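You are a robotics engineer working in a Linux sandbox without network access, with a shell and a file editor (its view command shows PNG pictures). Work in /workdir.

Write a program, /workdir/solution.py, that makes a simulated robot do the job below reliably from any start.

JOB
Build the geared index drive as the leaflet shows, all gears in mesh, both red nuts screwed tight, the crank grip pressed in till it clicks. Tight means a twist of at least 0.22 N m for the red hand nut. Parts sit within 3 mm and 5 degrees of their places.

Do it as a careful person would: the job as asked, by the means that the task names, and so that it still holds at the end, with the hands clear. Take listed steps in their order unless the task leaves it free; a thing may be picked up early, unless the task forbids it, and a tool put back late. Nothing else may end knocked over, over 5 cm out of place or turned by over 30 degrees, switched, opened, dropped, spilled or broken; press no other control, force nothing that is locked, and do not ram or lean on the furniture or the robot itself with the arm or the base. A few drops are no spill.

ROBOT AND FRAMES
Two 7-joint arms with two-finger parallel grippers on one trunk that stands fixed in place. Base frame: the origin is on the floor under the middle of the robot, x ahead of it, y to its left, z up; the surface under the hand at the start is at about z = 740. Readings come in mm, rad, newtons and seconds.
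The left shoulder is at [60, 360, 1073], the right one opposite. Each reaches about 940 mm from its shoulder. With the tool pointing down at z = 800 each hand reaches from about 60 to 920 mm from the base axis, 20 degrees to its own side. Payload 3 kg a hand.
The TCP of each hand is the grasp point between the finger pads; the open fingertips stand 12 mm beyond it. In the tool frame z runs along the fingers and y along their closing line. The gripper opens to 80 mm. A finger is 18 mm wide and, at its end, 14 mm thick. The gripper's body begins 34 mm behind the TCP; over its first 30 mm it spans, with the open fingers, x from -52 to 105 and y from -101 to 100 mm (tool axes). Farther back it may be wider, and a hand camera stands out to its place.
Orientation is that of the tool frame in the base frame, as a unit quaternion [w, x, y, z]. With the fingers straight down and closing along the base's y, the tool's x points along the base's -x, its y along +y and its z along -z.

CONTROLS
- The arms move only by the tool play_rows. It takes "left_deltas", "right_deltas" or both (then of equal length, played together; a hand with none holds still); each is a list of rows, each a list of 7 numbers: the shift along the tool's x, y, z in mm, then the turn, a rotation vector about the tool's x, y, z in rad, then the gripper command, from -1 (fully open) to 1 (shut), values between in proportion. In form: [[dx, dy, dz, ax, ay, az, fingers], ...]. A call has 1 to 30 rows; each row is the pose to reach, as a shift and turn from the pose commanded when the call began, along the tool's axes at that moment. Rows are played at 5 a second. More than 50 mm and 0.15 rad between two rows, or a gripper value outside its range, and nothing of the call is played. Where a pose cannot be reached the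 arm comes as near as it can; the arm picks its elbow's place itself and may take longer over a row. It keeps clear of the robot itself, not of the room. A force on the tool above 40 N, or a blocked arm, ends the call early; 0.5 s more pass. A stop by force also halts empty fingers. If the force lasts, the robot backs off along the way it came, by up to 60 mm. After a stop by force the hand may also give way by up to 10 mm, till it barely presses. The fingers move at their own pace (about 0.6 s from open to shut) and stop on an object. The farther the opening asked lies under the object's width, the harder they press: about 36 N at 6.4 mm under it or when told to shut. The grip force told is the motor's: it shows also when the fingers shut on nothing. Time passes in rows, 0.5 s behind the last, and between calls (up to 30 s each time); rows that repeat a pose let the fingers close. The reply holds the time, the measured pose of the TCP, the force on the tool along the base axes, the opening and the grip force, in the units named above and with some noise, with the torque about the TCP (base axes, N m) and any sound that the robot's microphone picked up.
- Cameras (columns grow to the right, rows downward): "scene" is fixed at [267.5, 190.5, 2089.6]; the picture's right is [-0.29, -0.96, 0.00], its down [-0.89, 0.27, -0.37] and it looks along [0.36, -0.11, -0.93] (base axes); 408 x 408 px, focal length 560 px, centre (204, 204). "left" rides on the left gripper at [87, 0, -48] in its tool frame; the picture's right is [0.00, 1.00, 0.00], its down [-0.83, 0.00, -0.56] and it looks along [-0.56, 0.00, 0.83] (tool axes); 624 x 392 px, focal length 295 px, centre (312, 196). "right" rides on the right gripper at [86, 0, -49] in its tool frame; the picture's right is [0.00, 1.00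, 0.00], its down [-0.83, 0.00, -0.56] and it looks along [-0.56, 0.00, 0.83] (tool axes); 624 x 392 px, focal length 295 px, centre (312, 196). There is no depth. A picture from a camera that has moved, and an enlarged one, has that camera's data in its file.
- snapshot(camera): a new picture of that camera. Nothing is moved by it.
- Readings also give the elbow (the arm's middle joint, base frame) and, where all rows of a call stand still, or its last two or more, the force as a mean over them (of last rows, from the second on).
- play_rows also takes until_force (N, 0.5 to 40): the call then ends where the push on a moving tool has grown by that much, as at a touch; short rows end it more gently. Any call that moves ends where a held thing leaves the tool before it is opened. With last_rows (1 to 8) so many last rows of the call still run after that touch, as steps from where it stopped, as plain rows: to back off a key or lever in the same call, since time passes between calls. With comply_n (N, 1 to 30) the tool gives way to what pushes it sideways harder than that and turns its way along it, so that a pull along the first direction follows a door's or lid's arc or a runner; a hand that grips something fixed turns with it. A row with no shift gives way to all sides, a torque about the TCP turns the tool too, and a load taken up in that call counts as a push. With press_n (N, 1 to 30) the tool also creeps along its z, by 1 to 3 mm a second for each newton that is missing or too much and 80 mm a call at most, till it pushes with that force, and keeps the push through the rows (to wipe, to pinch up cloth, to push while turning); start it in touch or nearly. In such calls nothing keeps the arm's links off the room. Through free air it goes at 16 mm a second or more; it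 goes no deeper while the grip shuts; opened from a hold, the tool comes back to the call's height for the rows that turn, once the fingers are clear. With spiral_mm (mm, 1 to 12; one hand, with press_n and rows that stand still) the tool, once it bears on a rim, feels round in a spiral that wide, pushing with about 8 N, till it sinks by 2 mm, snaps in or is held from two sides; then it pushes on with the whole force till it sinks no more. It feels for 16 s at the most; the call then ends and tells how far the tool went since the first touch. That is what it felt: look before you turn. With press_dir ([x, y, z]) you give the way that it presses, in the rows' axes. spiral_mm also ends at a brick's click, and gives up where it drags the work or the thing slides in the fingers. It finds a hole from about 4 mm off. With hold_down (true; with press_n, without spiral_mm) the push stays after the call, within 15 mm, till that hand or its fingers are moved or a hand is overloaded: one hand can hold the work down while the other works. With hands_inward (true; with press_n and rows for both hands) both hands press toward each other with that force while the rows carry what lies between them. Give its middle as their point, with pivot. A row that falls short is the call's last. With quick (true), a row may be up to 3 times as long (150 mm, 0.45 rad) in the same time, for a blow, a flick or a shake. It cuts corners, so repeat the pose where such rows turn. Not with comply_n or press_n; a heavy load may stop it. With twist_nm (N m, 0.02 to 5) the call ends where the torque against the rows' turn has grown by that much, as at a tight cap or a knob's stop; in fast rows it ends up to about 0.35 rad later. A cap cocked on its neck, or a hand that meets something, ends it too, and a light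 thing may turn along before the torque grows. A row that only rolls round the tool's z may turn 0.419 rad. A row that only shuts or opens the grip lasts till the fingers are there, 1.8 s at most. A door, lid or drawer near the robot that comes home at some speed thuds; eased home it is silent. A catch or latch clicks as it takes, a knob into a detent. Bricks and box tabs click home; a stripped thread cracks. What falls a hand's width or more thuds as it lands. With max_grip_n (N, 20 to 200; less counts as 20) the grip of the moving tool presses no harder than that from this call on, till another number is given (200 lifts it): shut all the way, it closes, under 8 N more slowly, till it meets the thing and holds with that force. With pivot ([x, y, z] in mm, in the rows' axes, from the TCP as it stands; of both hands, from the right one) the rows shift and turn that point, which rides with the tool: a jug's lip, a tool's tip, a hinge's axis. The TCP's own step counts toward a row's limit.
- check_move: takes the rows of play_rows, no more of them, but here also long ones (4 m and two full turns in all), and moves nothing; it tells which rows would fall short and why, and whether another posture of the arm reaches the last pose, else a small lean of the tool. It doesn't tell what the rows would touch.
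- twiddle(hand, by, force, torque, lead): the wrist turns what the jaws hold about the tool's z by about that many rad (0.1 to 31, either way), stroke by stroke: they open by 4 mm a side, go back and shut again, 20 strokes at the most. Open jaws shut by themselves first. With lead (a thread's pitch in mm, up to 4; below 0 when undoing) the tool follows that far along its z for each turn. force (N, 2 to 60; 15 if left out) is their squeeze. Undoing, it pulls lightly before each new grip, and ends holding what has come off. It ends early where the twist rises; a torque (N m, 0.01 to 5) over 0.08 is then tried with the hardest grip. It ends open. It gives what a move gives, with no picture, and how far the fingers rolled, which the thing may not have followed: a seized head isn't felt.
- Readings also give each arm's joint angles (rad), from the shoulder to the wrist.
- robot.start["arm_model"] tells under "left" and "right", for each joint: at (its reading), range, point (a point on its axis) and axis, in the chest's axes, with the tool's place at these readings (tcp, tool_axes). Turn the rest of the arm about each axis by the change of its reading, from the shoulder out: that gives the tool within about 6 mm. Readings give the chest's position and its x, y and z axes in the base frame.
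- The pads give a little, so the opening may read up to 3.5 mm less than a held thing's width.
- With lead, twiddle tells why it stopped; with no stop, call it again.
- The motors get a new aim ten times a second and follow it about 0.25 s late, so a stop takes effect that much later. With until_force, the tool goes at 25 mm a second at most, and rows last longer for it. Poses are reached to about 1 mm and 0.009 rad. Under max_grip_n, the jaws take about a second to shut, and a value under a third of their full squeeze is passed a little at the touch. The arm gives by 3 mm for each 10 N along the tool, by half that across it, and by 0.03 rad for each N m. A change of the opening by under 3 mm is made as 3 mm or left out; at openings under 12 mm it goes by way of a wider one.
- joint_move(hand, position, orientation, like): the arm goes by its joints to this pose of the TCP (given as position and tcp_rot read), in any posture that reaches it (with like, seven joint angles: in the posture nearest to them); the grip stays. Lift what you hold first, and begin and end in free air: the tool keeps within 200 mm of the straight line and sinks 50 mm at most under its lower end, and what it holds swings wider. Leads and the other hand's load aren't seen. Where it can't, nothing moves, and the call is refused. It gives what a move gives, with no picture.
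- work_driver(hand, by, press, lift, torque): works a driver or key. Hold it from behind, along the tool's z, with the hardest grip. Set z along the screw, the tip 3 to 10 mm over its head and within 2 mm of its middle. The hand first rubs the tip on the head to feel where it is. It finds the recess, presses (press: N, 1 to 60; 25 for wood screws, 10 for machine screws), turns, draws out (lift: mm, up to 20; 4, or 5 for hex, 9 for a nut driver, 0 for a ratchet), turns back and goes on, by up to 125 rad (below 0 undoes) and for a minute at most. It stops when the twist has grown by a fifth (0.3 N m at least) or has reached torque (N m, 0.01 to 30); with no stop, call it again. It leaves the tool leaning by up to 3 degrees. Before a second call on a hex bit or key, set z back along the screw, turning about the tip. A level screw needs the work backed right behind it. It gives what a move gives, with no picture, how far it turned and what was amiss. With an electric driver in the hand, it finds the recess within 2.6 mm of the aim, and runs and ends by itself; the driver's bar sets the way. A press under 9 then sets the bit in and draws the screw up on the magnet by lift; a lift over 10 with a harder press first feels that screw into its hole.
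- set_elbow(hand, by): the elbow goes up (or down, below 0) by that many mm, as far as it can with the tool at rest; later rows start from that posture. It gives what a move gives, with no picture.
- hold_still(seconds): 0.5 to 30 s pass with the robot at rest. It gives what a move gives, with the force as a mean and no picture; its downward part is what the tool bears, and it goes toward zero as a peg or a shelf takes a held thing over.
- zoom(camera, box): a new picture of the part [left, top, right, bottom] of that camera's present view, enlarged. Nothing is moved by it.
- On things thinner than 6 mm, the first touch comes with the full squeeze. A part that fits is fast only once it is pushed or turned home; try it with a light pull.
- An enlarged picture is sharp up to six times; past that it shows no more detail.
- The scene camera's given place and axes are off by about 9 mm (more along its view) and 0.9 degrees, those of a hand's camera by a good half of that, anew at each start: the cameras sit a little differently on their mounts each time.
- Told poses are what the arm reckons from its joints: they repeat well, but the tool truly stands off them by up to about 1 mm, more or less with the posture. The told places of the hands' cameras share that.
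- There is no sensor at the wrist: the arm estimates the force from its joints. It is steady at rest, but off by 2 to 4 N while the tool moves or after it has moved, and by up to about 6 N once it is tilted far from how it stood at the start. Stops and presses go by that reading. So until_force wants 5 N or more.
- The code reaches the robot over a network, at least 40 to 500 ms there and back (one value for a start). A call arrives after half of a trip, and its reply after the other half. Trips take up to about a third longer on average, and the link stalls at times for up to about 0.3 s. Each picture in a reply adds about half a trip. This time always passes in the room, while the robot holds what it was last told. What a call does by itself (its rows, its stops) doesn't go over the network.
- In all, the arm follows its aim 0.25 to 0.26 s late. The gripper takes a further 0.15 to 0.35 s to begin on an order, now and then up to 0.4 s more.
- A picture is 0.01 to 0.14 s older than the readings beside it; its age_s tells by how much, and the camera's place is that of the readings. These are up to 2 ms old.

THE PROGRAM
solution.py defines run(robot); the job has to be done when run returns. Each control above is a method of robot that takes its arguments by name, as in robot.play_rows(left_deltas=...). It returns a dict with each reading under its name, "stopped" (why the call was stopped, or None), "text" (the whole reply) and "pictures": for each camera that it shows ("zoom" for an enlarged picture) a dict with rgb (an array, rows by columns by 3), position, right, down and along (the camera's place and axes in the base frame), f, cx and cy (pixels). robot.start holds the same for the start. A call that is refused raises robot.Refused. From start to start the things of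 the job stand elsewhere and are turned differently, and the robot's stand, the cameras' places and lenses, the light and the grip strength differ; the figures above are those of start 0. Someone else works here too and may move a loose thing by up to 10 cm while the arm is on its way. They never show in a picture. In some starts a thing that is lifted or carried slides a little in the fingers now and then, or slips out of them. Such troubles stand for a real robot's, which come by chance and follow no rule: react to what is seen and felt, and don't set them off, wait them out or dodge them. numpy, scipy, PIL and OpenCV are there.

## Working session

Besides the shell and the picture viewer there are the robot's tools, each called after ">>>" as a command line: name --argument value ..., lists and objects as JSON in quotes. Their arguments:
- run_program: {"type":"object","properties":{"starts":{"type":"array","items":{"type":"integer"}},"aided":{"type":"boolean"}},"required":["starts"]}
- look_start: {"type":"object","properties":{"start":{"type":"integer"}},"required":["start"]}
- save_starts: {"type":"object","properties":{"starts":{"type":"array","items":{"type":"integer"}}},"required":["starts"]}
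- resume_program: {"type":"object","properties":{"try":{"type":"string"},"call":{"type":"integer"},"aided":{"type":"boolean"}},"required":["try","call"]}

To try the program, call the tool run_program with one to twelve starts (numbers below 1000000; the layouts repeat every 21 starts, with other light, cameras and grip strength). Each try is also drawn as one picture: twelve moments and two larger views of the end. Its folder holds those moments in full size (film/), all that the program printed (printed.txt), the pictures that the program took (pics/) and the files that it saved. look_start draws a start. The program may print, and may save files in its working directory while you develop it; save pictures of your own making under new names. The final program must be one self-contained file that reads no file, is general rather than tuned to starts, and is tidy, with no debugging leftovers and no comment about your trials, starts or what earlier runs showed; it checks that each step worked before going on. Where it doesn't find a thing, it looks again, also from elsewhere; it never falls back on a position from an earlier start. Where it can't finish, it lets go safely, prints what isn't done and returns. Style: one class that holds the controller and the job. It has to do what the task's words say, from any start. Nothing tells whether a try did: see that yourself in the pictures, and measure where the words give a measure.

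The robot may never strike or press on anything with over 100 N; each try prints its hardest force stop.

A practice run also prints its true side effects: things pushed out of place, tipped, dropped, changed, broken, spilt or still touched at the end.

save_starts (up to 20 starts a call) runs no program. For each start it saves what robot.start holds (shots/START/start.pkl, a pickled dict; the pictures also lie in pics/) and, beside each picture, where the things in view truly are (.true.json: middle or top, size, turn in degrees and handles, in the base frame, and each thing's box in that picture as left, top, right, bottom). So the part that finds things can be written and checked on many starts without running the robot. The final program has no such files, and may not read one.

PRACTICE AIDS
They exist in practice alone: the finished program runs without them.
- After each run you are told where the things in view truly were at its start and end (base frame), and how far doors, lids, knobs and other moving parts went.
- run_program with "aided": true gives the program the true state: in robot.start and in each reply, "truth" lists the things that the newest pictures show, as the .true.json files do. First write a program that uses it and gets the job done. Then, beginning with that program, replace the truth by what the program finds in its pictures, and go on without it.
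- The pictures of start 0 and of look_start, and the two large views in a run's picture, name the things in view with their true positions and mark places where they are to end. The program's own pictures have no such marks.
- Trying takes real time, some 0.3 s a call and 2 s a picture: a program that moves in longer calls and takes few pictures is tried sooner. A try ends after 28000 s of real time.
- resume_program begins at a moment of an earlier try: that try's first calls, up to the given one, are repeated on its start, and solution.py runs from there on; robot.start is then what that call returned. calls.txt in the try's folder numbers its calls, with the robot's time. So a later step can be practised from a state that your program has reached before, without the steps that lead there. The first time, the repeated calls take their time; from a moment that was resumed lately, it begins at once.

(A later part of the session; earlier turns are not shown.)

```bash
cd /workdir && cat build.py main_dev.py debug.py ed.py t19.py t21.py lg.sh tr.sh tru.py; ls runs
```

```text
import sys,os,pickle,base64,zlib
# build.py [final] | build.py [ckpt.pkl]
final=len(sys.argv)>1 and sys.argv[1]=='final'
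src=''.join(open(f).read() for f in ('vis.py','parts.py','stray.py','job.py'))
clean=''.join(l for l in src.splitlines(True) if '#DBG' not in l)
open('lib.py','w').write(src)
if final: src=clean
else:
    src+='\n\n'+open('debug.py').read()
    if len(sys.argv)>1:
        d=pickle.load(open(sys.argv[1],'rb')); print('resume at call',d['n'])
        if 'start' not in d:
            import numpy as np
            st=pickle.load(open('shots/0/start.pkl','rb')); d['start']={**st,'pictures':{h:{**p,'rgb':np.zeros_like(p['rgb'])} for h,p in st['pictures'].items() if h!='scene'}}
        b=pickle.dumps(d)
        src+=f"\nCK = pickle.loads(zlib.decompress(base64.b64decode({base64.b64encode(zlib.compress(b))!r})))\n"
    else: src+="\nCK = None\n"
    src+=open('main_dev.py').read()
open('solution.py','w').write(src)
def run(robot):
    b = begin(robot)
    try:
        b.run()
    except Exception:
        print(traceback.format_exc())
import pickle, time, base64, zlib, traceback
np.set_printoptions(suppress=True, precision=2, linewidth=250)
def _fmt(a):
    if isinstance(a, np.ndarray) and a.shape == (4, 4):
        return f"<{a[0,3]:.1f} {a[1,3]:.1f} {a[2,3]:.1f} yaw {np.degrees(yaw_of(a)):.1f} lean {np.degrees(lean_of(a)):.1f}>"
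    if isinstance(a, (float, np.floating)): return f"{a:.2f}"
    return str(a).replace("np.float64", "").replace("np.float32", "").replace("array", "")
class Dev(Builder):
    count = 0; calls = 0; t0 = time.time(); out = []
    def note(self, *a, views=None, sort=None):
        tag = ""
        if views:
            Dev.count += 1
            pose = next(x for x in a if isinstance(x, np.ndarray) and x.shape == (4, 4))
            v = views[0]; img = v.image.clip(0, 255).astype(np.uint8).copy()
            for p in visible_edges(v, sort.solids, pose)[1]:
                cv2.circle(img, tuple(int(t) for t in np.round(p * 16)), 10, (255, 0, 255), -1, cv2.LINE_AA, 4)
            tag = f"o{Dev.count:03d}"
            cv2.imwrite(f"{tag}_{a[0]}_{sort.name.replace(' ', '_')}.jpg", img[..., ::-1])
            pickle.dump(dict(tag=a[0], sort=sort.name, pose=pose, views=[dict(image=cv2.imencode('.png', w.image.clip(0,255).round().astype(np.uint8))[1], told=w.told, pose=w.pose, f=w.f, centre=w.centre, size=w.size, tool=w.tool) for w in views],
                             width=dict(left=self.opening('left'), right=self.opening('right')), state=self.dump()), open(f"{tag}.pkl", "wb"))
        self.log(f"[{self.robot.n} {self.state['clock']:.0f}s]", tag, *map(_fmt, a))
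    def log(self, *a):
        with open("log.txt", "a") as f: print(*a, file=f)
    def dump(self):
        ps = [dict((k, v) for k, v in vars(p).items() if k not in ("sort", "mate", "pin", "level")) for p in self.parts + [self.board]]
        return dict(parts=ps, n=self.robot.n, **{k: getattr(self, k) for k in KEEP})
    def checkpoint(self, part):
        i = -1 if part is None else [p is part for p in self.parts].index(True)
        self.save(f"ck{i + 1:02d}")
    def save(self, name):
        pickle.dump(dict(self.dump(), start=slim(self.robot.start)), open(name + ".pkl", "wb"))
        self.note("CHECKPOINT", name, f"real {time.time() - Dev.t0:.0f}s")
    def recover(self, attempt):
        if attempt: self.save(f"tr{self.robot.n:04d}")
        super().recover(attempt)
    def restore(self, d):
        for k in KEEP:
            if k in d: setattr(self, k, d[k])
        for p, q in zip(self.parts + [self.board], d["parts"]): vars(p).update({"done": q["fitted"], **q})
KEEP = ("jaw", "mount", "lens", "base", "bench", "leaflet", "arms", "felt", "looks")
def slim(start):
    return {**start, "pictures": {h: {**p, "rgb": np.zeros_like(p["rgb"])} for h, p in start["pictures"].items() if h != "scene"}}
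def begin(robot):
    r = Counter(robot)
    if CK is None: return Dev(r)
    r.start = CK["start"]; r.n = CK["n"]
    b = Dev(r); b.restore(CK); b.state.update(robot.start)
    return b
class Counter:
    def __init__(s, robot): s.r = robot; s.n = 0; s.start = robot.start; s.Refused = robot.Refused
    def __getattr__(s, k):
        f = getattr(s.r, k)
        def g(**kw):
            s.n += 1
            r = f(**kw)
            h = kw.get("hand") or kw.get("camera") or ("left" if "left_deltas" in kw else "right")
            if h in SIDE and h + "_position" in r:
                rows = kw.get(h + "_deltas")
                with open("trace.txt", "a") as o: print(s.n, k, h, r["clock"], r[h + "_position"], "F", r[h + "_contact_force"], "M", r[h + "_moment"], "w", r[h + "_gripper_width"], r[h + "_finger_force"], "q", r[h + "_joint angles"], (len(rows), np.round(rows[-1], 2).tolist()) if rows else "", {a: b for a, b in kw.items() if "deltas" not in a}, (r["stopped"] or "")[:70], file=o)
            if r.get("truth") and k in ("zoom", "snapshot"):
                with open("truth.txt", "a") as o: print(s.n, "; ".join(f"{t['name']} {t['centre']} y{t['yaw']:.0f} t{t['tilt']}" for t in r["truth"] if "centre" in t), file=o)
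            extra = [l for l in r["text"].split("\n") if l != r["stopped"] and not l.startswith(("stops so far", "clock", "left_", "right_", "chest", "left joints", "right joints", "taken")) and "f, cx and cy" not in l]
            if extra or r["stopped"]:
                with open("log.txt", "a") as o: print(f"   <{s.n} {k}>", r["stopped"], extra, file=o)
            return r
        return g
_print = print
def print(*a, **k):
    _print(*a, **k)
    if "file" not in k:
        with open("log.txt", "a") as f: _print("!!", *a, file=f)
class Ed:
    def __init__(s,fn='job.py'): s.fn=fn; s.s=open(fn).read()
    def rep(s,old,new,all=False):
        n=s.s.count(old); assert n>=1,('missing',old); assert all or n==1,('multiple',old)
        s.s=s.s.replace(old,new)
    def between(s,a,b,new):
        i=s.s.index(a); j=s.s.index(b,i) if b else len(s.s)
        s.s=s.s[:i]+new+s.s[j:]
    def save(s): open(s.fn,'w').write(s.s)
from devtools import *
import glob,sys
from t17 import NAMES
def load_drop(fn):
    d=pickle.load(open(fn,'rb')); vs=[]
    for w in d['views']:
        v=SimpleNamespace(**w); v.image=cv2.imdecode(w['image'],1).astype(np.float32); v.blockers=[]; v.fingers=finger_solids(80); vs.append(v)
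    b=builder_from(d['state']); part=b.parts[d['index']]
    T=[t for tr in d['truth'] if tr for t in tr if NAMES.get(t['name'],t['name'])==part.sort.name and 'centre' in t]
    return b,vs,part,T,d
if __name__=='__main__':
    known={}
    for fn in sorted(glob.glob('runs/018*/drop*.pkl')):
        b,vs,part,T,d=load_drop(fn)
        prev=known.setdefault(fn[:16],[])
        T=[t for t in T if not any(p.pose is not None and p.sort is part.sort and norm(p.pose[:2,3]-t['centre'][:2])<8 for p in b.parts) and not any(n==part.sort.name and norm(np.array(c)-t['centre'])<5 for n,c in prev)]
        t=T[0] if T else None
        if t: prev.append((part.sort.name,t['centre']))
        d['answer']=t; pickle.dump(d,open(fn,'wb'))
        print(fn[14:16]+'/'+fn[-6:-4],part.sort.name[:9],(f"z{t['centre'][2]:.0f} t{t['tilt']} d{norm(part.last_seen[:2]-t['centre'][:2]):.0f} h{part.last_seen[2]-740:.0f}" if t else None),end=' | ')
import os; os.environ['OMP_NUM_THREADS']='1'; os.environ['OPENBLAS_NUM_THREADS']='1'
from t20 import *
import time; cv2.setNumThreads(1)
def case(c,show=None):
    b,vs,part,T,d=load_drop(f'runs/018_start{c[:2]}/drop{c[3:]}.pkl'); b.screened(vs); a=d['answer']; sort=part.sort
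    if a['centre'][2]<700: return
    t=time.time(); top=bench_points(b)
    for v in vs: v.signs=signs_of(v,sort,top,b.leaflet)
    spots=likely_spots(vs,sort,top,4); out=[]; best=None
    for s in spots:
        pose,share=find_tumbled(vs,sort,s,b.bench_level())
        e=norm(apply(pose,sort.middle)-a['centre']); tilt=np.degrees(lean_of(pose))
        want=min(a['tilt'],180-a['tilt']) if sort.name in TWO_FACED else a['tilt']
        good=e<3.5 and abs(tilt-want)<6
        out.append(f"{'OK' if good else '--'}{share:.2f}(s{norm(s-a['centre']):.0f} e{e:.1f} t{tilt-want:.0f})")
        if good or norm(s-a['centre'])<20: best=pose
        if good: break
    seen=sum(in_sight(v,np.array([a['centre']]))[0] for v in vs)
    print(c,f"{sort.name:12s} t{a['tilt']:3d} v{seen} {time.time()-t:3.0f}s",*out,flush=True)
    if show is not None and best is not None:
        for v in vs:
            im=overlay(v,sort.solids,best,3); p=(project(v,np.array(a['centre']))*3).astype(int); r=int(sort.radius*5+30)
            im=np.pad(im,((1000,1000),(1000,1000),(0,0)))[p[1]+1000-r:p[1]+1000+r,p[0]+1000-r:p[0]+1000+r]; show.append(cv2.resize(im,(220,220),interpolation=cv2.INTER_AREA))
if __name__=='__main__':
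    cs=sys.argv[1:]
    if len(cs[0])==2: 
        for s in cs:
            for fn in sorted(glob.glob(f'runs/018_start{s}/drop*.pkl')): case(s+'/'+fn[-6:-4])
    else:
        ims=[]
        for c in cs: case(c,ims)
        montage(ims,6,'pics/m.png')
#!/bin/sh
sed 's/; the commanded pose now lies on the row.s line, as far along as the tool got//g; s/the force on the tool changed by as much as was asked/TOUCH/g' "$@" | cut -c1-${W:-260}
#!/bin/sh
# tr.sh run before after
grep -v "  close\|CHECKPOINT tr\| spot \|calibration view" runs/$1/log.txt | grep -B${2:-4} -A${3:-1} '^!! Tr' | W=${W:-190} ./lg.sh
import sys,re
# tru.py run name [from to]: truth changes of a thing
last=None
for l in open(f'runs/{sys.argv[1]}/truth.txt'):
    n,rest=l.split(' ',1)
    if len(sys.argv)>3 and not int(sys.argv[3])<=int(n)<=int(sys.argv[4]): continue
    cur=[t.strip().split(' [',1)[1] for t in rest.split(';') if sys.argv[2] in t]
    if cur and cur!=last: print(n,' | '.join(cur).replace('.0','')); last=cur
001_start0
003_start0
004_start0
005_start0
006_start0
007_start0
008_start0
009_start0
010_start0
011_start0
012_start0
013_start0
014_start0
015_start1
015_start2
015_start3
016_start21
016_start22
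016_start23
016_start24
016_start25
016_start26
016_start27
016_start28
016_start29
016_start30
016_start31
016_start32
017_start21
017_start22
017_start23
017_start24
017_start25
017_start26
017_start27
017_start28
017_start29
017_start30
018_start42
018_start43
018_start44
018_start45
018_start46
018_start47
018_start48
018_start49
```

```bash
cd /workdir && grep -h '^!!' runs/017_*/log.txt | sort | uniq -c | sort -rn; for s in 21 22 23 24 25 26 27 28 29 30; do grep -B3 'slipped' runs/017_start$s/log.txt | grep -v "^   <\|^--" | cut -c1-150 | sed "s/^/$s: /"; done; python3 t19.py; cat devtools.py t20.py
```

```text
     11 !! Trouble: the nut can't be taken where it lies
      7 !! Trouble: the crank gear doesn't show clearly
      6 !! Trouble: no clear way for the hand
      6 !! The drive is built.
      5 !! Trouble: the bridge isn't where it was seen
      5 !! Trouble: the base doesn't show clearly
      3 !! Not done: nut, nut, crank arm, crank grip
      2 !! Trouble: the pinion isn't where it was seen
      2 !! Trouble: the nut slipped out of the fingers
      2 !! Trouble: the middle gear slipped out of the fingers
      2 !! Trouble: the crank arm can't be taken where it lies
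      1 !! Trouble: the right hand didn't get there (None)
      1 !! Trouble: the pinion slipped out of the fingers
      1 !! Trouble: the pillar slipped out of the fingers
      1 !! Trouble: the nut isn't where it was seen
      1 !! Trouble: the nut didn't get tight
      1 !! Trouble: the index gear didn't go down
      1 !! Trouble: the crank arm slipped out of the fingers
      1 !! Trouble: the crank arm isn't where it was seen
      1 !! Trouble: the bridge has moved
      1 !! Not done: crank arm, crank grip
22: [466 776s]    close 3 [0.26 0.2  3.55] [ 0.32 -0.16 -0.07]
22: [468 778s]  gripped 30.10 40.30 [0.6, -0.9, -0.5]
22: !! Trouble: the nut slipped out of the fingers
23: [219 386s]  gripped 52.90 35.30 [1.9, -0.5, 0.6]
23: [220 388s]  rest <574.8 10.7 739.5 yaw 14.9 lean 0.0>
23: !! Trouble: the pinion slipped out of the fingers
26: [156 246s]    close 3 [-0.4  -0.31  2.21] [-0.21 -0.15  0.28]
26: [158 248s]  gripped 17.30 34.10 [2.4, 1.2, 0.4]
26: !! Trouble: the middle gear slipped out of the fingers
26: [172 277s]    close 3 [-0.22  0.57  2.68] [-0.21 -0.15  0.18]
26: [174 280s]  gripped 17.30 35.30 [3.3, -1.5, -0.9]
26: !! Trouble: the middle gear slipped out of the fingers
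30: [281 418s]    close 3 [0.69 0.38 3.13] [-0.34  0.23 -0.23]
30: [283 420s]  gripped 19.30 26.10 [0.6, -1.1, -0.5]
30: !! Trouble: the pillar slipped out of the fingers
30: [353 520s]  gripped 31.20 25.80 [0.0, -1.5, -1.1]
30: [354 522s]  rest <573.8 9.1 738.4 yaw 150.1 lean 0.0>
30: !! Trouble: the crank arm slipped out of the fingers
30: [435 674s]  gripped 30.40 26.10 [0.1, -1.0, 1.0]
30: [436 675s]  rest <574.1 8.6 738.4 yaw -90.1 lean 0.0>
30: !! Trouble: the nut slipped out of the fingers
42/00 blue spac z768 t0 d14 h82 | 42/01 pillar z758 t90 d49 h74 | 42/02 index gea z752 t0 d1 h63 | 42/03 nut z753 t41 d29 h91 | 42/04 pillar z767 t90 d35 h94 | 42/05 pinion z764 t0 d2 h106 | 42/06 crank gri z751 t91 d70 h75 | 42/07 white spa z762 t0 d4 h93 | 42/08 nut z749 t180 d47 h101 | 42/09 white spa z753 t180 d119 h108 | 42/10 crank gea z66 t0 d662 h141 | 42/11 crank arm z764 t0 d40 h156 | 42/12 middle ge z770 t1 d1 h150 | 43/00 white spa z744 t0 d54 h82 | 43/01 pinion z767 t19 d7 h74 | 43/02 crank arm z746 t0 d14 h66 | 43/03 white spa z760 t90 d47 h73 | 43/04 index gea z771 t0 d1 h48 | 43/05 crank gri z751 t91 d57 h55 | 43/06 blue spac z759 t0 d1 h53 | 43/07 pillar z771 t0 d2 h61 | 43/08 crank gea z776 t125 d41 h130 | 43/09 pillar z771 t0 d1 h52 | 44/00 white spa z744 t0 d4 h66 | 44/01 crank arm z752 t24 d33 h97 | 44/02 nut z749 t180 d63 h50 | 44/03 blue spac z760 t90 d33 h80 | 44/04 pillar z749 t90 d126 h165 | 44/05 nut z749 t0 d1 h35 | 44/06 white spa z753 t0 d19 h130 | 44/07 pillar z780 t0 d2 h67 | 44/08 middle ge z770 t0 d1 h118 | 44/09 index gea z764 t12 d10 h100 | 44/10 pinion z776 t0 d13 h101 | 44/11 crank gri z751 t91 d26 h57 | 45/00 white spa z762 t0 d11 h92 | 45/01 blue spac z11 t90 d392 h74 | 45/02 middle ge z764 t180 d306 h168 | 45/03 pillar z750 t90 d49 h104 |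 45/04 nut z749 t180 d166 h166 | 45/05 crank arm z746 t0 d74 h95 | 45/06 pinion z764 t180 d16 h159 | 45/07 nut z755 t155 d38 h58 | 45/08 white spa z753 t180 d20 h58 | 45/09 crank gea z758 t125 d146 h136 | 45/10 pillar z749 t90 d193 h82 | 45/11 crank gri z760 t91 d115 h95 | 46/00 white spa z762 t180 d14 h136 | 46/01 nut z749 t180 d160 h71 | 46/02 pinion z746 t0 d8 h30 | 46/03 crank arm z746 t0 d8 h63 | 46/04 white spa z744 t0 d37 h80 | 46/05 index gea z764 t11 d2 h55 | 46/06 pillar z767 t90 d60 h146 | 46/07 crank gea z760 t0 d41 h61 | 46/08 pillar z749 t90 d31 h125 | 46/09 crank gri z751 t91 d79 h88 | 46/10 middle ge z770 t0 d1 h48 | 46/11 blue spac z11 t90 d233 h66 | 47/00 middle ge z770 t0 d1 h137 | 47/01 pillar z749 t90 d35 h114 | 47/02 crank arm z746 t0 d5 h57 | 47/03 nut z749 t180 d88 h132 | 47/04 crank gri z751 t91 d82 h75 | 47/05 pinion z764 t180 d25 h108 | 47/06 white spa z744 t180 d45 h57 | 47/07 nut z773 t90 d23 h86 | 47/08 crank gea z760 t0 d4 h56 | 47/09 white spa z762 t0 d3 h56 | 47/10 pillar z749 t90 d53 h103 | 47/11 blue spac z768 t0 d1 h106 | 48/00 index gea z754 t170 d113 h137 | 48/01 crank gea z758 t125 d104 h102 | 48/02 blue spac z751 t90 d197 h104 | 48/03 crank arm z753 t13 d66 h133 | 48/04 crank gri z752 t94 d95 h74 | 48/05 white spa z750 t140 d39 h111 | 48/06 white spa z769 t90 d8 h63 | 48/07 pillar z758 t90 d51 h70 | 48/08 pillar z771 t0 d1 h52 | 48/09 pinion z746 t0 d126 h135 | 49/00 nut z753 t36 d98 h76 | 49/01 crank arm z746 t0 d10 h44 | 49/02 middle ge z752 t180 d139 h153 | 49/03 crank gri z769 t91 d32 h49 | 49/04 pillar z749 t90 d52 h53 | 49/05 white spa z753 t0 d3 h64 | 49/06 pinion z746 t0 d1 h96 | 49/07 index gea z752 t180 d130 h174 | 49/08 crank gea z760 t0 d78 h88 | 49/09 pillar z780 t0 d0 h97 | 49/10 blue spac z768 t0 d7 h82 | 49/11 white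 spa z757 t23 d11 h88 | from lib import *
import pickle
from PIL import Image
np.set_printoptions(suppress=True,precision=3,linewidth=200)
def overlay(view,solids,pose,sc=1,img=None,col=(255,0,255)):
    if img is None:
        img=cv2.resize(view.image.clip(0,255).astype(np.uint8),None,fx=sc,fy=sc,interpolation=cv2.INTER_CUBIC)
    _,px,n,_=visible_edges(view,solids,pose)
    for p in (px+.5)*sc-.5:
        cv2.circle(img,tuple(np.round(p*16).astype(int)),10,col,-1,cv2.LINE_AA,4)
    return img
def montage(ims,cols,fn):
    w=max(m.shape[1] for m in ims);h=max(m.shape[0] for m in ims)
    o=np.zeros((h*((len(ims)+cols-1)//cols),w*cols,3),np.uint8)
    for k,m in enumerate(ims): o[(k//cols)*h:(k//cols)*h+m.shape[0],(k%cols)*w:(k%cols)*w+m.shape[1]]=m
    Image.fromarray(o).save(fn)
def back(view,px,z):
    d=view.pose[:3,:3]@np.r_[(np.array(px)-view.centre)/view.f,1]; o=view.pose[:3,3]
    return o+d*(z-o[2])/d[2]
SORTS={k.name:k for k in (BASE,BOARD,WHITE_SPACER,BLUE_SPACER,MIDDLE_GEAR,CRANK_GEAR,PINION,INDEX_GEAR,PILLAR,BRIDGE,NUT,ARM,GRIP)}
def load_obs(fn):
    d=pickle.load(open(fn,'rb')); vs=[]
    for w in d['views']:
        v=SimpleNamespace(**w); v.image=cv2.imdecode(w['image'],1).astype(np.float32); v.blockers=[]; vs.append(v)
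    d['views']=vs; d['sort']=SORTS[d['sort']]
    return d
def P(a): return f"<{a[0,3]:.2f} {a[1,3]:.2f} {a[2,3]:.2f} yaw {np.degrees(yaw_of(a)):.2f} lean {np.degrees(lean_of(a)):.2f}>"
def fit_shape(make, p0, sp, obs, reaches=(3,2,1,.6,.5), pose_sp=(1,1,.15,0,0,.03)):
    """obs: list of (views, pose). make(p)->solids with a constant number of edge samples locally"""
    p=np.array(p0,float); sp=np.array(sp,float); poses=[o[1].copy() for o in obs]; ps=np.array(pose_sp,float)
    X=np.zeros((len(obs),6)); z=np.zeros(len(p))
    for reach in reaches:
        rows=[];ms=[];ws=[];sc=[]
        sol=make(p); alt=[make(p+d) for d in np.diag(np.full(len(p),.05))]
        for k,(vs,P0) in enumerate(obs):
            pose=P0@frame(X[k,:3]*ps[:3],X[k,3:]*ps[3:])
            for v in vs:
                pts,px,n,_=visible_edges(v,sol,pose)
                if len(pts)<8: continue
                eye=apply(inverse(pose),v.pose[:3,3]); per=v.f/np.median(apply(inverse(v.pose),apply(pose,pts))[:,2])
                w=int(np.clip(round(reach*per),2,60)); off,wt=nearest_edges(v,px,n,w)
                J=np.zeros((len(pts),len(p)+6*len(obs)))
                from scipy.spatial import cKDTree
                for j,a in enumerate(alt):
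                    q,_=edges_of(a,eye,0.03); i=cKDTree(q).query(pts)[1]
                    q0,_=edges_of(sol,eye,0.03); i0=cKDTree(q0).query(pts)[1]
                    J[:,j]=((project(v,apply(pose,q[i]))-project(v,apply(pose,q0[i0])))*n).sum(1)/.05*sp[j]
                for j in range(6):
                    d=np.zeros(6); d[j]=1e-3*ps[j]
                    J[:,len(p)+6*k+j]=((project(v,apply(pose@frame(d[:3],d[3:]),pts))-px)*n).sum(1)*1e3
                rows.append(J);ms.append(off);ws.append(wt);sc.append(np.full(len(pts),.3*w))
        J=np.vstack(rows);m=np.concatenate(ms);wt=np.concatenate(ws);s=np.concatenate(sc)
        cur=np.r_[z,X.ravel()]; st=np.zeros(J.shape[1])
        for _ in range(6):
            w=wt/(1+((m-J@st)/s)**2)**2/(2*s)**2
            st=np.linalg.solve((J.T*w)@J+np.eye(len(st)),J.T@(w*m)-cur)
        cur+=st; z=cur[:len(p)]; X=cur[len(p):].reshape(-1,6); p=np.array(p0)+z*sp
        print(reach,p.round(2),np.mean((np.abs(m-J@st)<1.6*s)*np.minimum(1,2*wt)).round(2))
    return p,[o[1]@frame(X[k,:3]*ps[:3],X[k,3:]*ps[3:]) for k,o in enumerate(obs)]
import json
def load_pic(fn):
    j=json.load(open(fn[:-4]+'.json')); 
    p=dict(j); p['rgb']=np.array(Image.open(fn).convert('RGB'))
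    return p
def builder_from(state,width=None,start=0):
    s0=pickle.load(open(f'shots/{start}/start.pkl','rb'))
    b=Builder(SimpleNamespace(start=s0)); b.note=lambda *a,**k:None
    for k,v in state.items():
        if k not in('parts','n'): setattr(b,k,v)
    for p,q in zip(b.parts+[b.board],state['parts']): vars(p).update(q)
    return b
def screen_obs(d,but):
    b=builder_from(d['state'])
    for v in d['views']:
        h=min(SIDE,key=lambda h:norm((v.told@b.mount[h]-v.pose).ravel())); v.fingers=finger_solids(d['width'][h])
    if but=='own': but=min((p for p in b.parts if p.sort is d['sort'] and p.pose is not None),key=lambda p:norm((d['views'][0].tool@p.pose if p.hand else b.pose_of(p))[:3,3]-d['pose'][:3,3]))
    b.screened(d['views'],but); return b
from t19 import *
def bench_points(b):
    p=b.bench.reshape(-1,2); p=ring_samples(np.float64(p),20)[0]; return np.c_[p,np.full(len(p),b.bench_level())]
if __name__=='__main__':
    ims=[]
    for c in sys.argv[1:]:
        b,vs,part,T,d=load_drop(f'runs/018_start{c[:2]}/drop{c[3:]}.pkl'); b.screened(vs)
        v=vs[0]; s=signs_of(v,part.sort,bench_points(b),b.leaflet)
        im=np.dstack([(s*127+127)]*3).astype(np.uint8); p=project(v,np.array(d['answer']['centre'])); cv2.circle(im,tuple(p.round().astype(int)),40,(255,0,0))
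        cv2.putText(im,part.sort.name,(5,20),0,.7,(255,255,0),2)
        ims+=[cv2.resize(x,None,fx=.55,fy=.55,interpolation=cv2.INTER_AREA) for x in (v.image.astype(np.uint8),im)]
    montage(ims,4,'pics/m.png')
```

```bash
cd /workdir && for s in 22 23 26 30; do grep -B1 'slipped' runs/017_start$s/log.txt | grep "^   <" | cut -c1-260; for n in $(grep -B1 'slipped' runs/017_start$s/log.txt | grep -o "^   <[0-9]*" | tr -d ' <'); do grep -B1 "^$n " runs/017_start$s/trace.txt | sed 's/q \[[^]]*\]//; s/M \[[^]]*\]//' | cut -c1-200; done; done
```

```text
   <470 play_rows> stopped in row 7 (left hand): the held thing left the tool; the commanded pose is now the measured one []
469 play_rows left 779.7 [575.3, 89.7, 786.0] F [-1.2, 0.0, -0.5]  w 30.1 40.2  (4, [-0.03, 0.19, -30.0, 0.0, -0.0, 0.0, 1.0]) {} 
470 play_rows left 782.1 [659.1, 133.7, 845.5] F [0.6, 0.1, -0.1]  w 0.0 27.1  (10, [-143.4, 138.76, -79.24, 0.0, -0.0, 0.25, 1.0]) {} stopped in row 7 (left hand): the held thing left the tool; the c
   <221 play_rows> stopped in row 10 (right hand): the held thing left the tool; the commanded pose is now the measured one []
220 play_rows right 387.5 [662.4, -264.5, 784.2] F [1.9, -0.8, -1.5]  w 52.9 35.4  (4, [0.07, -0.05, -30.0, 0.0, 0.0, -0.0, 1.0]) {} 
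221 play_rows right 390.9 [574.5, 12.1, 783.7] F [2.1, 1.0, 0.2]  w 39.1 0.1  (10, [-3.49, 288.79, 0.18, 0.0, -0.0, -0.2, 1.0]) {} stopped in row 10 (right hand): the held thing left the tool; the com
   <160 play_rows> stopped in row 4 (left hand): the held thing left the tool; the commanded pose is now the measured one []
   <176 play_rows> stopped in row 5 (left hand): the held thing left the tool; the commanded pose is now the measured one []
159 play_rows left 249.2 [616.3, -170.8, 797.1] F [2.9, 0.5, -0.1]  w 17.3 34.9  (4, [-0.13, 0.0, -30.0, -0.0, 0.0, -0.0, 1.0]) {} 
160 play_rows left 251.3 [616.6, -171.4, 883.0] F [2.9, -0.5, -0.4]  w 0.0 27.0  (18, [105.63, 295.18, -83.44, 0.0, -0.0, 0.64, 1.0]) {} stopped in row 4 (left hand): the held thing left the tool; the
175 play_rows left 281.0 [621.7, -166.4, 797.0] F [2.6, -2.1, -3.5]  w 17.3 34.9  (4, [-0.13, 0.0, -30.0, -0.0, 0.0, -0.0, 1.0]) {} 
176 play_rows left 283.0 [641.4, -126.1, 847.6] F [2.4, 0.0, -1.2]  w 0.0 27.1  (13, [141.37, 248.71, -109.34, -0.0, -0.0, 0.6, 1.0]) {} stopped in row 5 (left hand): the held thing left the tool; the
   <285 play_rows> stopped in row 7 (left hand): the held thing left the tool; the commanded pose is now the measured one []
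   <355 play_rows> stopped in row 8 (left hand): the held thing left the tool; the commanded pose is now the measured one ['heard: thud']
   <437 play_rows> stopped in row 4 (right hand): the held thing left the tool; the commanded pose is now the measured one []
284 play_rows left 421.6 [692.0, 323.2, 821.1] F [1.7, 1.1, -1.3]  w 19.3 26.1  (4, [0.12, -0.18, -30.0, 0.0, -0.0, -0.0, 1.0]) {} 
285 play_rows left 423.8 [730.9, 226.1, 876.1] F [0.8, -0.3, -0.7]  w 0.0 20.4  (8, [-57.46, -141.98, -71.4, -0.0, 0.0, 0.26, 1.0]) {} stopped in row 7 (left hand): the held thing left the tool; the c
354 play_rows left 521.5 [787.3, 355.9, 782.4] F [1.7, 0.3, -1.4]  w 31.2 26.0  (4, [-0.22, 0.0, -30.0, -0.0, 0.0, -0.0, 1.0]) {} 
355 play_rows left 524.4 [732.0, 268.0, 842.0] F [-1.3, 0.3, 1.1]  w 0.0 18.6  (22, [402.55, 56.47, -2.52, 0.01, -0.0, 1.68, 1.0]) {} stopped in row 8 (left hand): the held thing left the tool; the co
436 play_rows right 675.2 [851.6, -95.9, 786.8] F [-0.4, -2.3, 1.5]  w 30.4 25.7  (4, [11.2, 0.16, -27.83, 0.0, 0.0, 0.0, 1.0]) {} 
437 play_rows right 677.3 [851.8, -96.3, 858.8] F [-0.1, -0.9, 2.2]  w 0.0 18.5  (22, [-208.23, -41.91, -180.54, -0.81, -0.01, 2.01, 1.0]) {} stopped in row 4 (right hand): the held thing left the too
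```

View /workdir/start0/pics/000_scene.png

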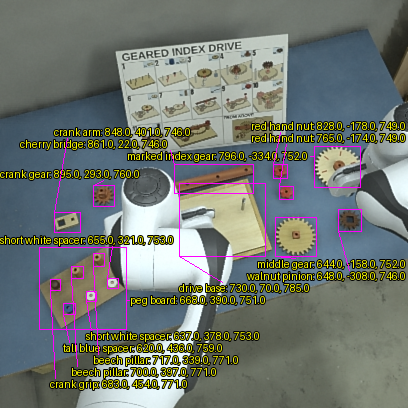

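```bash
cd /workdir && grep -n "direct index" runs/017_start26/log.txt | head -1; awk '/direct index/{f=1} f{print; n++} n>42{exit}' runs/017_start26/log.txt | grep -v "  close" | W=200 ./lg.sh; python3 tru.py 017_start26 "index" | tail -8; python3 tru.py 017_start26 "pinion" | tail -8
```

```text
162:[298 475s]  direct index gear 4.47 right 12 5.32
[298 475s]  direct index gear 4.47 right 12 5.32
[302 483s] o030 relocate index gear 0.93 <843.7 -308.3 740.5 yaw 35.3 lean 0.0>
[307 490s]  gripped 29.30 34.90 [-0.6, -0.2, 1.3]
[312 497s] o031 base 0.89 0.85 <728.6 70.6 758.1 yaw -90.2 lean 0.0>
[312 497s] o032 fitted pinion 0.74 <748.8 115.1 778.1 yaw 88.9 lean 0.0> local <-44.5 20.0 19.9 yaw 179.1 lean 0.0>
[315 500s] o033 hold index gear 0.82 <748.4 32.0 850.3 yaw 36.1 lean 0.1> moved [-0.25  0.18  0.07] [-0.06  0.03 -0.02] width 29.30
[319 504s]  lined up [ 0.04  0.2  33.73] [-0.15  0.03 -0.1 ] short 0
   <321 play_rows> stopped in row 10 (right hand): TOUCH []
[321 509s]  lowered [ 0.44 -0.5  11.93] [-0.3, -0.3, -0.6] [-0.09, 0.06, 0.25]
[322 514s]  eased 0 [ 1.84  0.1  10.43] <748.3 30.7 816.6 yaw -173.7 lean 167.7> [-0.4, -1.9, 4.9]
   <323 play_rows> stopped in row 4 (right hand): TOUCH []
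[323 515s]  lowered [ 1.84  0.1  10.23] [-0.2, -0.7, 1.0] [-0.12, 0.08, 0.29]
[324 520s]  eased 1 [2.34 0.5  2.43] <748.8 31.1 808.6 yaw -173.9 lean 167.7> [-1.8, -1.9, 3.8]
[325 520s]  lowered [2.34 0.6  2.33] [-3.3, -2.7, 7.8] [-0.21, 0.01, 0.23]
!! Trouble: the index gear didn't go down
[326 523s]  CHECKPOINT tr0326 real 1026s
[331 527s] o034 base 0.80 0.83 <729.5 71.4 758.3 yaw -90.0 lean 0.0>
[331 527s] o035 fitted pinion 0.73 <749.6 117.1 778.4 yaw 153.3 lean 0.0> local <-45.6 20.1 20.1 yaw -116.6 lean 0.0>
[335 530s] o036 hold index gear 0.79 <748.3 32.6 848.9 yaw 34.0 lean 2.0> moved [1.89 0.62 1.93] [-1.33  1.03  1.27] width 28.30
[339 541s]  lined up [-0.12  0.33 33.9 ] [ 0.07 -0.02 -0.21] short 0
[341 546s]  lowered [ 0.48 -0.37 -0.1 ] [0.6, -0.9, 1.6] [-0.08, 0.07, 0.31]
[345 550s] o037 fitted index gear 0.91 <749.7 32.2 779.2 yaw 82.3 lean 0.0> local <39.2 20.2 20.9 yaw 172.3 lean 0.0>
[345 550s]  CHECKPOINT ck07 real 1079s
[345 550s]  direct pillar 2.43 left 0 -0.00
[349 556s] o038 relocate pillar 0.95 <670.1 312.5 750.0 yaw 0.0 lean 0.0>
[354 561s]  gripped 19.00 34.70 [2.8, -0.3, -1.0]
[359 567s] o039 base 0.80 0.72 <729.7 70.7 758.5 yaw -90.2 lean 0.1>
[362 569s] o040 hold pillar 0.92 <750.2 183.8 847.0 yaw -15.3 lean 0.7> moved [0.08 0.79 0.17] [-0.29  0.19  0.  ] width 19.00
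[366 573s]  lined up [ 0.56  0.38 74.35] [-0.14 -0.06 -0.09] short 0
[369 582s]  lowered [ 0.66 -0.02  0.25] [3.2, 0.3, -1.5] [0.02, 0.3, -0.15]
4 845, -309, 752] y-85 t0
311 775, 33, 891] y-84 t0
315 750, 31, 862] y-84 t0
330 773, 34, 888] y-96 t2
334 750, 32, 860] y-98 t2
345 751, 31, 791] y-98 t0
527 750, 31, 791] y-98 t0
558 749, 30, 791] y-98 t0
268 574, 10, 776] y15 t0
276 575, 10, 746] y15 t0
285 749, 115, 835] y0 t0
288 749, 114, 833] y-1 t0
298 750, 114, 784] y-1 t0
330 751, 116, 784] y3 t0
527 750, 116, 784] y3 t0
558 750, 114, 784] y3 t0
```

```bash
cd /workdir && for s in 21 22 23 24 25 26 27 28 29 30; do echo "== $s"; grep -E " slide | slid |relocate bridge|bridge isn|bridge has" runs/017_start$s/log.txt | cut -c1-150; done
```

```text
== 21
[344 559s]  slide left <865.1 104.8 767.2 yaw -1.4 lean 156.0> to <839.7 319.9 740.6 yaw -81.4 lean 0.0>
[362 593s]  slide left <865.1 104.8 767.2 yaw -1.4 lean 156.0> to <839.7 319.9 740.6 yaw -81.4 lean 0.0>
[366 603s] o045 relocate bridge 0.93 <860.3 21.9 740.6 yaw -91.4 lean 0.0>
[369 614s]  slid <831.2 402.0 767.0 yaw 8.2 lean 155.7> [0.8, -0.7, 8.6]
[372 617s] o046 relocate bridge 0.90 <839.1 317.9 740.6 yaw -81.5 lean 0.0>
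[375 623s] o047 relocate bridge 0.89 <840.0 317.6 740.8 yaw -81.6 lean 0.0>
== 22
[333 511s]  slide left <868.7 127.7 767.3 yaw -1.4 lean 156.0> to <834.4 287.8 740.7 yaw -71.4 lean 0.0>
[350 539s]  slide left <868.7 127.7 767.3 yaw -1.4 lean 156.0> to <834.4 287.8 740.7 yaw -71.4 lean 0.0>
[354 549s] o043 relocate bridge 0.90 <864.3 87.2 740.5 yaw -91.3 lean 0.0>
[357 559s]  slid <826.3 324.8 766.9 yaw 18.4 lean 155.8> [2.3, -3.5, 9.8]
[360 562s] o044 relocate bridge 0.05 <832.6 298.1 740.4 yaw -73.3 lean 0.0>
!! Trouble: the bridge isn't where it was seen
[364 571s]  slide left <854.0 255.2 766.5 yaw 11.9 lean 164.0> to <838.7 294.1 740.4 yaw -78.1 lean 0.0>
[368 586s] o045 relocate bridge 0.94 <848.6 253.6 740.6 yaw -78.1 lean 0.0>
[371 596s]  slid <847.5 293.7 766.2 yaw 11.5 lean 163.4> [3.1, -2.4, 9.7]
[374 600s] o046 relocate bridge 0.26 <841.4 287.1 740.5 yaw -77.5 lean 0.0>
!! Trouble: the bridge isn't where it was seen
[400 633s]  slide left <850.8 269.1 766.5 yaw 12.4 lean 164.0> to <835.6 288.0 740.4 yaw -72.6 lean 0.0>
[405 672s] o047 relocate bridge 0.94 <845.6 268.2 740.4 yaw -77.5 lean 0.0>
[408 683s]  slid <842.2 287.7 766.4 yaw 17.3 lean 163.9> [0.8, -3.6, 8.8]
[411 687s] o048 relocate bridge 0.21 <840.1 272.4 740.5 yaw -74.2 lean 0.0>
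!! Trouble: the bridge isn't where it was seen
[418 707s] o049 relocate bridge 0.84 <842.3 272.9 740.8 yaw -77.3 lean 0.0>
== 23
[357 630s]  slide left <875.7 128.2 766.2 yaw 3.1 lean 156.0> to <837.0 303.1 739.5 yaw -76.9 lean 0.0>
[360 636s] o041 relocate bridge 0.93 <876.6 42.5 739.1 yaw -86.9 lean 0.0>
[363 647s]  slid <822.9 384.4 765.9 yaw 13.2 lean 155.6> [3.7, -5.3, 8.2]
[366 651s] o042 relocate bridge 0.88 <837.8 300.4 739.1 yaw -76.9 lean 0.0>
[369 656s] o043 relocate bridge 0.90 <838.2 300.6 739.3 yaw -77.0 lean 0.0>
== 24
[354 598s]  slide left <867.2 167.0 766.8 yaw 8.4 lean 164.0> to <834.4 282.2 740.8 yaw -71.6 lean 0.0>
[372 631s]  slide left <867.2 167.0 766.8 yaw 8.4 lean 164.0> to <834.4 282.2 740.8 yaw -71.6 lean 0.0>
[376 641s] o046 relocate bridge 0.90 <875.7 82.6 740.8 yaw -81.6 lean 0.0>
[379 652s]  slid <814.5 363.5 766.8 yaw 18.3 lean 163.6> [0.3, -1.3, 7.2]
[382 655s] o047 relocate bridge 0.89 <836.7 277.7 740.8 yaw -71.6 lean 0.0>
[385 661s] o048 relocate bridge 0.81 <837.3 277.9 740.9 yaw -71.7 lean 0.0>
== 25
[328 519s]  slide left <876.4 108.8 767.1 yaw -5.9 lean 156.0> to <834.3 304.6 740.5 yaw -75.9 lean 0.0>
[346 550s]  slide left <876.4 108.8 767.1 yaw -5.9 lean 156.0> to <834.3 304.6 740.5 yaw -75.9 lean 0.0>
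[351 567s] o043 relocate bridge 0.83 <864.4 24.9 740.4 yaw -95.9 lean 0.0>
[354 577s]  slid <817.8 386.5 766.9 yaw 13.8 lean 155.7> [1.4, -0.9, 10.1]
[357 581s] o044 relocate bridge 0.89 <835.7 300.3 740.5 yaw -76.0 lean 0.0>
[360 586s] o045 relocate bridge 0.83 <836.3 300.2 740.8 yaw -76.0 lean 0.0>
== 26
[400 624s]  slide left <869.8 120.5 767.5 yaw 0.2 lean 156.0> to <836.8 275.5 740.9 yaw -69.8 lean 0.0>
[417 652s]  slide left <869.8 120.5 767.5 yaw 0.2 lean 156.0> to <836.8 275.5 740.9 yaw -69.8 lean 0.0>
[421 662s] o048 relocate bridge 0.92 <866.8 36.0 740.7 yaw -89.9 lean 0.0>
[424 672s]  slid <812.9 353.7 767.0 yaw 19.7 lean 155.4> [6.2, -4.0, 7.4]
[427 675s] o049 relocate bridge 0.89 <837.7 272.2 740.6 yaw -70.3 lean 0.0>
[430 680s] o050 relocate bridge 0.92 <838.8 272.8 740.9 yaw -70.3 lean 0.0>
== 27
[328 467s]  slide left <893.4 241.8 766.6 yaw 5.3 lean 156.0> to <837.8 276.8 740.0 yaw -74.7 lean 0.0>
[345 494s]  slide left <893.4 241.8 766.6 yaw 5.3 lean 156.0> to <837.8 276.8 740.0 yaw -74.7 lean 0.0>
[349 504s] o043 relocate bridge 0.92 <895.9 156.5 739.7 yaw -85.3 lean 0.0>
[352 514s]  slid <819.7 358.3 764.5 yaw 15.6 lean 155.3> [1.0, -2.7, 8.0]
[355 517s] o044 relocate bridge 0.05 <838.1 274.9 739.9 yaw -73.9 lean 0.0>
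!! Trouble: the bridge isn't where it was seen
[360 526s]  slide left <859.2 253.8 765.9 yaw 11.3 lean 164.0> to <833.9 292.7 739.9 yaw -73.7 lean 0.0>
[364 539s] o045 relocate bridge 0.94 <853.7 252.1 739.7 yaw -78.7 lean 0.0>
[367 549s]  slid <840.3 292.6 766.1 yaw 16.0 lean 163.6> [-0.4, -5.2, 11.0]
[370 552s] o046 relocate bridge 0.12 <835.6 293.1 739.9 yaw -75.7 lean 0.0>
!! Trouble: the bridge isn't where it was seen
[400 619s] o047 relocate bridge 0.79 <842.9 274.3 740.0 yaw -78.1 lean 0.0>
== 28
[328 530s]  slide left <886.9 95.7 767.1 yaw -9.0 lean 148.0> to <839.4 296.3 740.2 yaw -79.0 lean 0.0>
[331 536s] o041 relocate bridge 0.78 <878.9 57.5 740.1 yaw -98.9 lean 0.0>
[334 547s]  slid <833.9 333.9 766.9 yaw 10.5 lean 147.6> [1.0, -6.3, 10.2]
[337 550s] o042 relocate bridge 0.81 <839.4 295.4 740.1 yaw -79.5 lean 0.0>
[340 556s] o043 relocate bridge 0.96 <840.4 295.4 740.3 yaw -79.5 lean 0.0>
== 29
[331 491s]  slide left <907.2 167.0 767.1 yaw -8.0 lean 140.0> to <836.3 302.7 740.1 yaw -78.0 lean 0.0>
[334 497s] o041 relocate bridge 0.92 <895.2 81.0 740.0 yaw -98.0 lean 0.0>
[337 507s]  slid <820.2 384.4 766.6 yaw 12.0 lean 139.3> [4.7, -3.9, 10.6]
[340 510s] o042 relocate bridge 0.75 <838.8 293.0 739.8 yaw -78.4 lean 0.0>
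[343 515s] o043 relocate bridge 0.96 <839.4 293.0 740.0 yaw -78.4 lean 0.0>
== 30
[344 505s]  slide left <858.1 181.5 766.1 yaw 7.0 lean 164.0> to <833.2 296.4 740.1 yaw -73.0 lean 0.0>
[356 526s]  slide left <858.1 181.5 766.1 yaw 7.0 lean 164.0> to <833.2 296.4 740.1 yaw -73.0 lean 0.0>
[360 535s] o043 relocate bridge 0.70 <864.7 96.4 739.2 yaw 97.1 lean 0.0>
!! Trouble: the bridge has moved
[386 568s]  slide left <859.5 181.7 764.4 yaw 7.1 lean 164.0> to <834.7 296.7 738.4 yaw -72.9 lean 0.0>
[391 606s] o044 relocate bridge 0.94 <864.3 96.6 738.1 yaw -82.9 lean 0.0>
[394 616s]  slid <817.3 377.2 764.4 yaw 16.6 lean 163.4> [3.9, -2.5, 8.8]
[397 620s] o045 relocate bridge 0.89 <836.2 293.3 738.4 yaw -73.3 lean 0.0>
[400 624s] o046 relocate bridge 0.81 <836.0 293.4 738.5 yaw -73.4 lean 0.0>
```

```bash
cd /workdir && grep -h " felt " runs/017_*/log.txt runs/016_*/log.txt | awk '{printf "%s %s%s%s | ", $4,$5,$6,$7} NR%4==0{print ""}'; grep -E " base 0" runs/017_start30/log.txt | cut -c1-120 | head -12; grep -E "lowered" runs/017_start30/log.txt | cut -c1-100; grep -B2 -A2 "until_force': 6" runs/017_start30/trace.txt | head -12 | sed 's/q \[[^]]*\]//; s/M \[[^]]*\]//' | cut -c1-200
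```

```text
757.40 [-0.8,0.9,0.2] | 758.60 [0.9,-0.4,0.6] | 758.30 [1.1,1.2,1.0] | 758.70 [0.0,1.6,0.5] | 
758.40 [1.5,0.1,2.0] | 757.50 [0.8,2.9,2.7] | 757.70 [-0.1,0.3,1.0] | 758.80 [-1.0,1.6,1.8] | 
758.20 [1.9,-2.0,-0.1] | 758.50 [-0.1,-0.4,0.8] | 758.20 [0.5,0.5,0.5] | 758.60 [2.1,0.4,-0.8] | 
758.10 [0.4,0.1,0.3] | 758.00 [-0.4,1.0,1.4] | 758.30 [0.7,-0.1,0.3] | 758.20 [-1.1,0.9,-0.2] | 
759.10 [0.2,0.0,0.0] | 758.10 [0.2,0.2,-0.1] | 758.30 [-0.7,-0.8,1.7] | 756.70 [1.3,1.0,0.1] | 
757.60 [-0.5,0.6,0.2] | 758.40 [-1.3,-1.5,-0.3] | 758.10 [-1.5,-1.6,1.6] | 758.30 [0.2,1.0,-0.5] | 
758.40 [1.2,0.2,1.9] | 757.50 [2.7,1.6,3.1] | 757.30 [-1.0,-0.5,1.0] | 758.70 [-1.4,1.3,1.1] | 
758.00 [1.8,-1.5,0.1] | 758.60 [-0.5,-0.5,0.5] | 758.20 [1.1,1.5,-0.8] | 758.60 [2.4,0.1,-1.5] | 
758.00 [0.8,0.2,-0.6] | 758.00 [-1.6,-0.7,1.8] | 758.50 [0.9,-0.9,-0.7] | 758.20 [0.0,0.0,0.3] | 
759.50 [-0.2,-0.2,0.0] | 758.20 [0.9,0.8,1.3] | 758.20 [-1.3,-0.6,1.1] | 756.80 [0.3,0.0,-0.4] | 
758.60 [-0.1,0.7,0.8] | 758.00 [-0.9,-1.7,1.8] | 758.50 [-0.1,-1.8,-0.5] | 758.30 [0.7,-1.6,1.4] | 
[4 4s]  base 0.89 <728.8 77.5 763.9 yaw -89.7 lean 0.3>
[85 147s] o002 base 0.86 0.87 <729.4 69.3 756.7 yaw -90.1 lean 0.1>
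[111 184s] o006 base 0.69 0.89 <729.1 68.9 756.7 yaw -90.0 lean 0.1>
[137 221s] o010 base 0.88 0.85 <728.8 69.1 756.8 yaw -89.9 lean 0.1>
[164 260s] o014 base 0.75 0.86 <728.6 68.9 756.7 yaw -90.0 lean 0.0>
[190 295s] o018 base 0.87 0.83 <728.6 69.1 757.0 yaw -90.0 lean 0.0>
[261 391s] o029 base 0.83 0.77 <728.5 69.1 758.1 yaw -89.9 lean 0.0>
[302 447s] o035 base 0.77 0.75 <728.7 69.0 756.9 yaw -89.9 lean 0.1>
[330 486s] o039 base 0.91 0.77 <728.8 69.2 756.5 yaw -89.9 lean 0.0>
[411 638s] o047 base 0.81 0.75 <729.2 68.7 756.4 yaw -90.1 lean 0.0>
[496 793s] o054 base 0.76 0.77 <728.3 69.2 756.8 yaw -89.9 lean 0.1>
[528 989s] o058 base 0.60 0.62 <728.2 69.9 758.4 yaw -90.2 lean 0.1>
[93 156s]  lowered [-0.2   0.29 51.06] [0.4, 1.9, 0.9] [0.05, -0.02, 0.17]
[119 193s]  lowered [-0.17 -0.09 44.11] [-0.2, 2.2, 1.8] [-0.27, 0.07, 0.11]
[146 233s]  lowered [-0.23  0.22  3.83] [2.2, 1.2, 1.3] [-0.15, 0.06, -0.02]
[173 272s]  lowered [ 0.84 -0.14  0.48] [-1.8, 2.0, 2.3] [0.01, -0.09, 0.09]
[199 307s]  lowered [ 0.47 -0.15  0.16] [0.0, 1.2, 1.3] [-0.2, 0.02, 0.16]
[243 367s]  lowered [ 0.55 -0.29 -0.22] [0.8, 0.7, 1.6] [0.03, -0.12, 0.05]
[270 403s]  lowered [ 0.39  0.04 -0.08] [-1.0, -0.6, 2.9] [0.04, 0.15, 0.3]
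[312 462s]  lowered [ 0.36 -0.33 -0.03] [-0.5, 0.1, 3.7] [0.01, -0.09, 0.02]
[340 500s]  lowered [-0.03  0.21 -0.1 ] [0.2, -0.1, 3.4] [0.12, -0.17, 0.15]
[421 652s]  lowered [ 0.08  0.38 -0.21] [-0.7, 0.1, 2.1] [0.25, -0.19, 0.14]
[506 805s]  lowered [ 1.17 -0.16  6.87] [5.1, -0.1, -0.5] [-0.19, 0.13, 0.1]
[537 999s]  lowered [1.36 0.07 6.95] [1.3, 0.1, 2.1] [-0.23, 0.11, 0.31]
[567 1201s]  lowered [-0.23 -0.48 -1.78] [0.4, -0.9, -0.1] [0.2, -0.13, 0.08]
[594 1241s]  lowered [-0.18  0.53  4.37] [2.3, -1.1, -0.1] [0.1, 0.41, 0.12]
22 hold_still right 33.0 [748.7, -3.7, 936.4] F [-0.3, -0.8, 0.5]  w 80.0 0.0   {'seconds': 0.6} 
24 play_rows right 38.2 [666.8, 15.8, 791.7] F [-0.2, -1.0, 0.3]  w 24.1 0.0  (21, [-81.16, 23.4, 144.23, -0.0, -0.0, 2.61, 0.4]) {} 
25 play_rows right 41.6 [666.7, 17.1, 770.3] F [-0.7, -0.8, 1.7]  w 24.1 0.0  (21, [-0.16, 0.24, 40.0, -0.0, 0.0, 0.0, 0.4]) {'until_force': 6} stopped in row 14 (right hand): the force on the tool ch
26 play_rows right 43.0 [666.6, 16.2, 795.2] F [-0.2, -1.2, 0.2]  w 24.1 0.0  (4, [0.1, -0.1, -25.0, -0.0, 0.0, -0.0, 0.4]) {} 
27 play_rows right 45.1 [778.3, -211.3, 972.7] F [0.1, -1.4, -0.7]  w 80.0 0.0  (7, [-109.68, -229.13, -176.95, -0.01, -0.0, 0.01, -1.0]) {} 
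--
53 hold_still right 76.2 [529.9, -360.0, 984.2] F [0.0, -1.0, 0.5]  w 80.0 0.1   {'seconds': 0.6} 
55 play_rows left 81.3 [667.2, 9.3, 792.6] F [1.9, 1.0, 2.0]  w 23.9 0.0  (21, [-138.33, 20.51, 143.81, 0.01, 0.01, -2.62, 0.4]) {} 
56 play_rows left 85.0 [667.6, 8.2, 768.7] F [1.3, 1.0, 0.1]  w 23.9 0.0  (21, [0.0, 0.0, 40.0, -0.0, -0.0, -0.0, 0.4]) {'until_force': 6} stopped in row 15 (left hand): the force on the tool changed 
57 play_rows left 86.4 [667.5, 9.2, 793.1] F [-1.2, -0.7, -0.1]  w 23.9 0.1  (4, [0.0, 0.05, -25.0, 0.0, 0.0, -0.0, 0.4]) {} 
58 play_rows left 88.2 [538.8, 68.6, 972.5] F [-0.6, 0.4, -2.0]  w 79.8 0.1  (6, [128.35, 59.95, -178.6, -0.0, 0.0, -0.0, -1.0]) {} 
--
```

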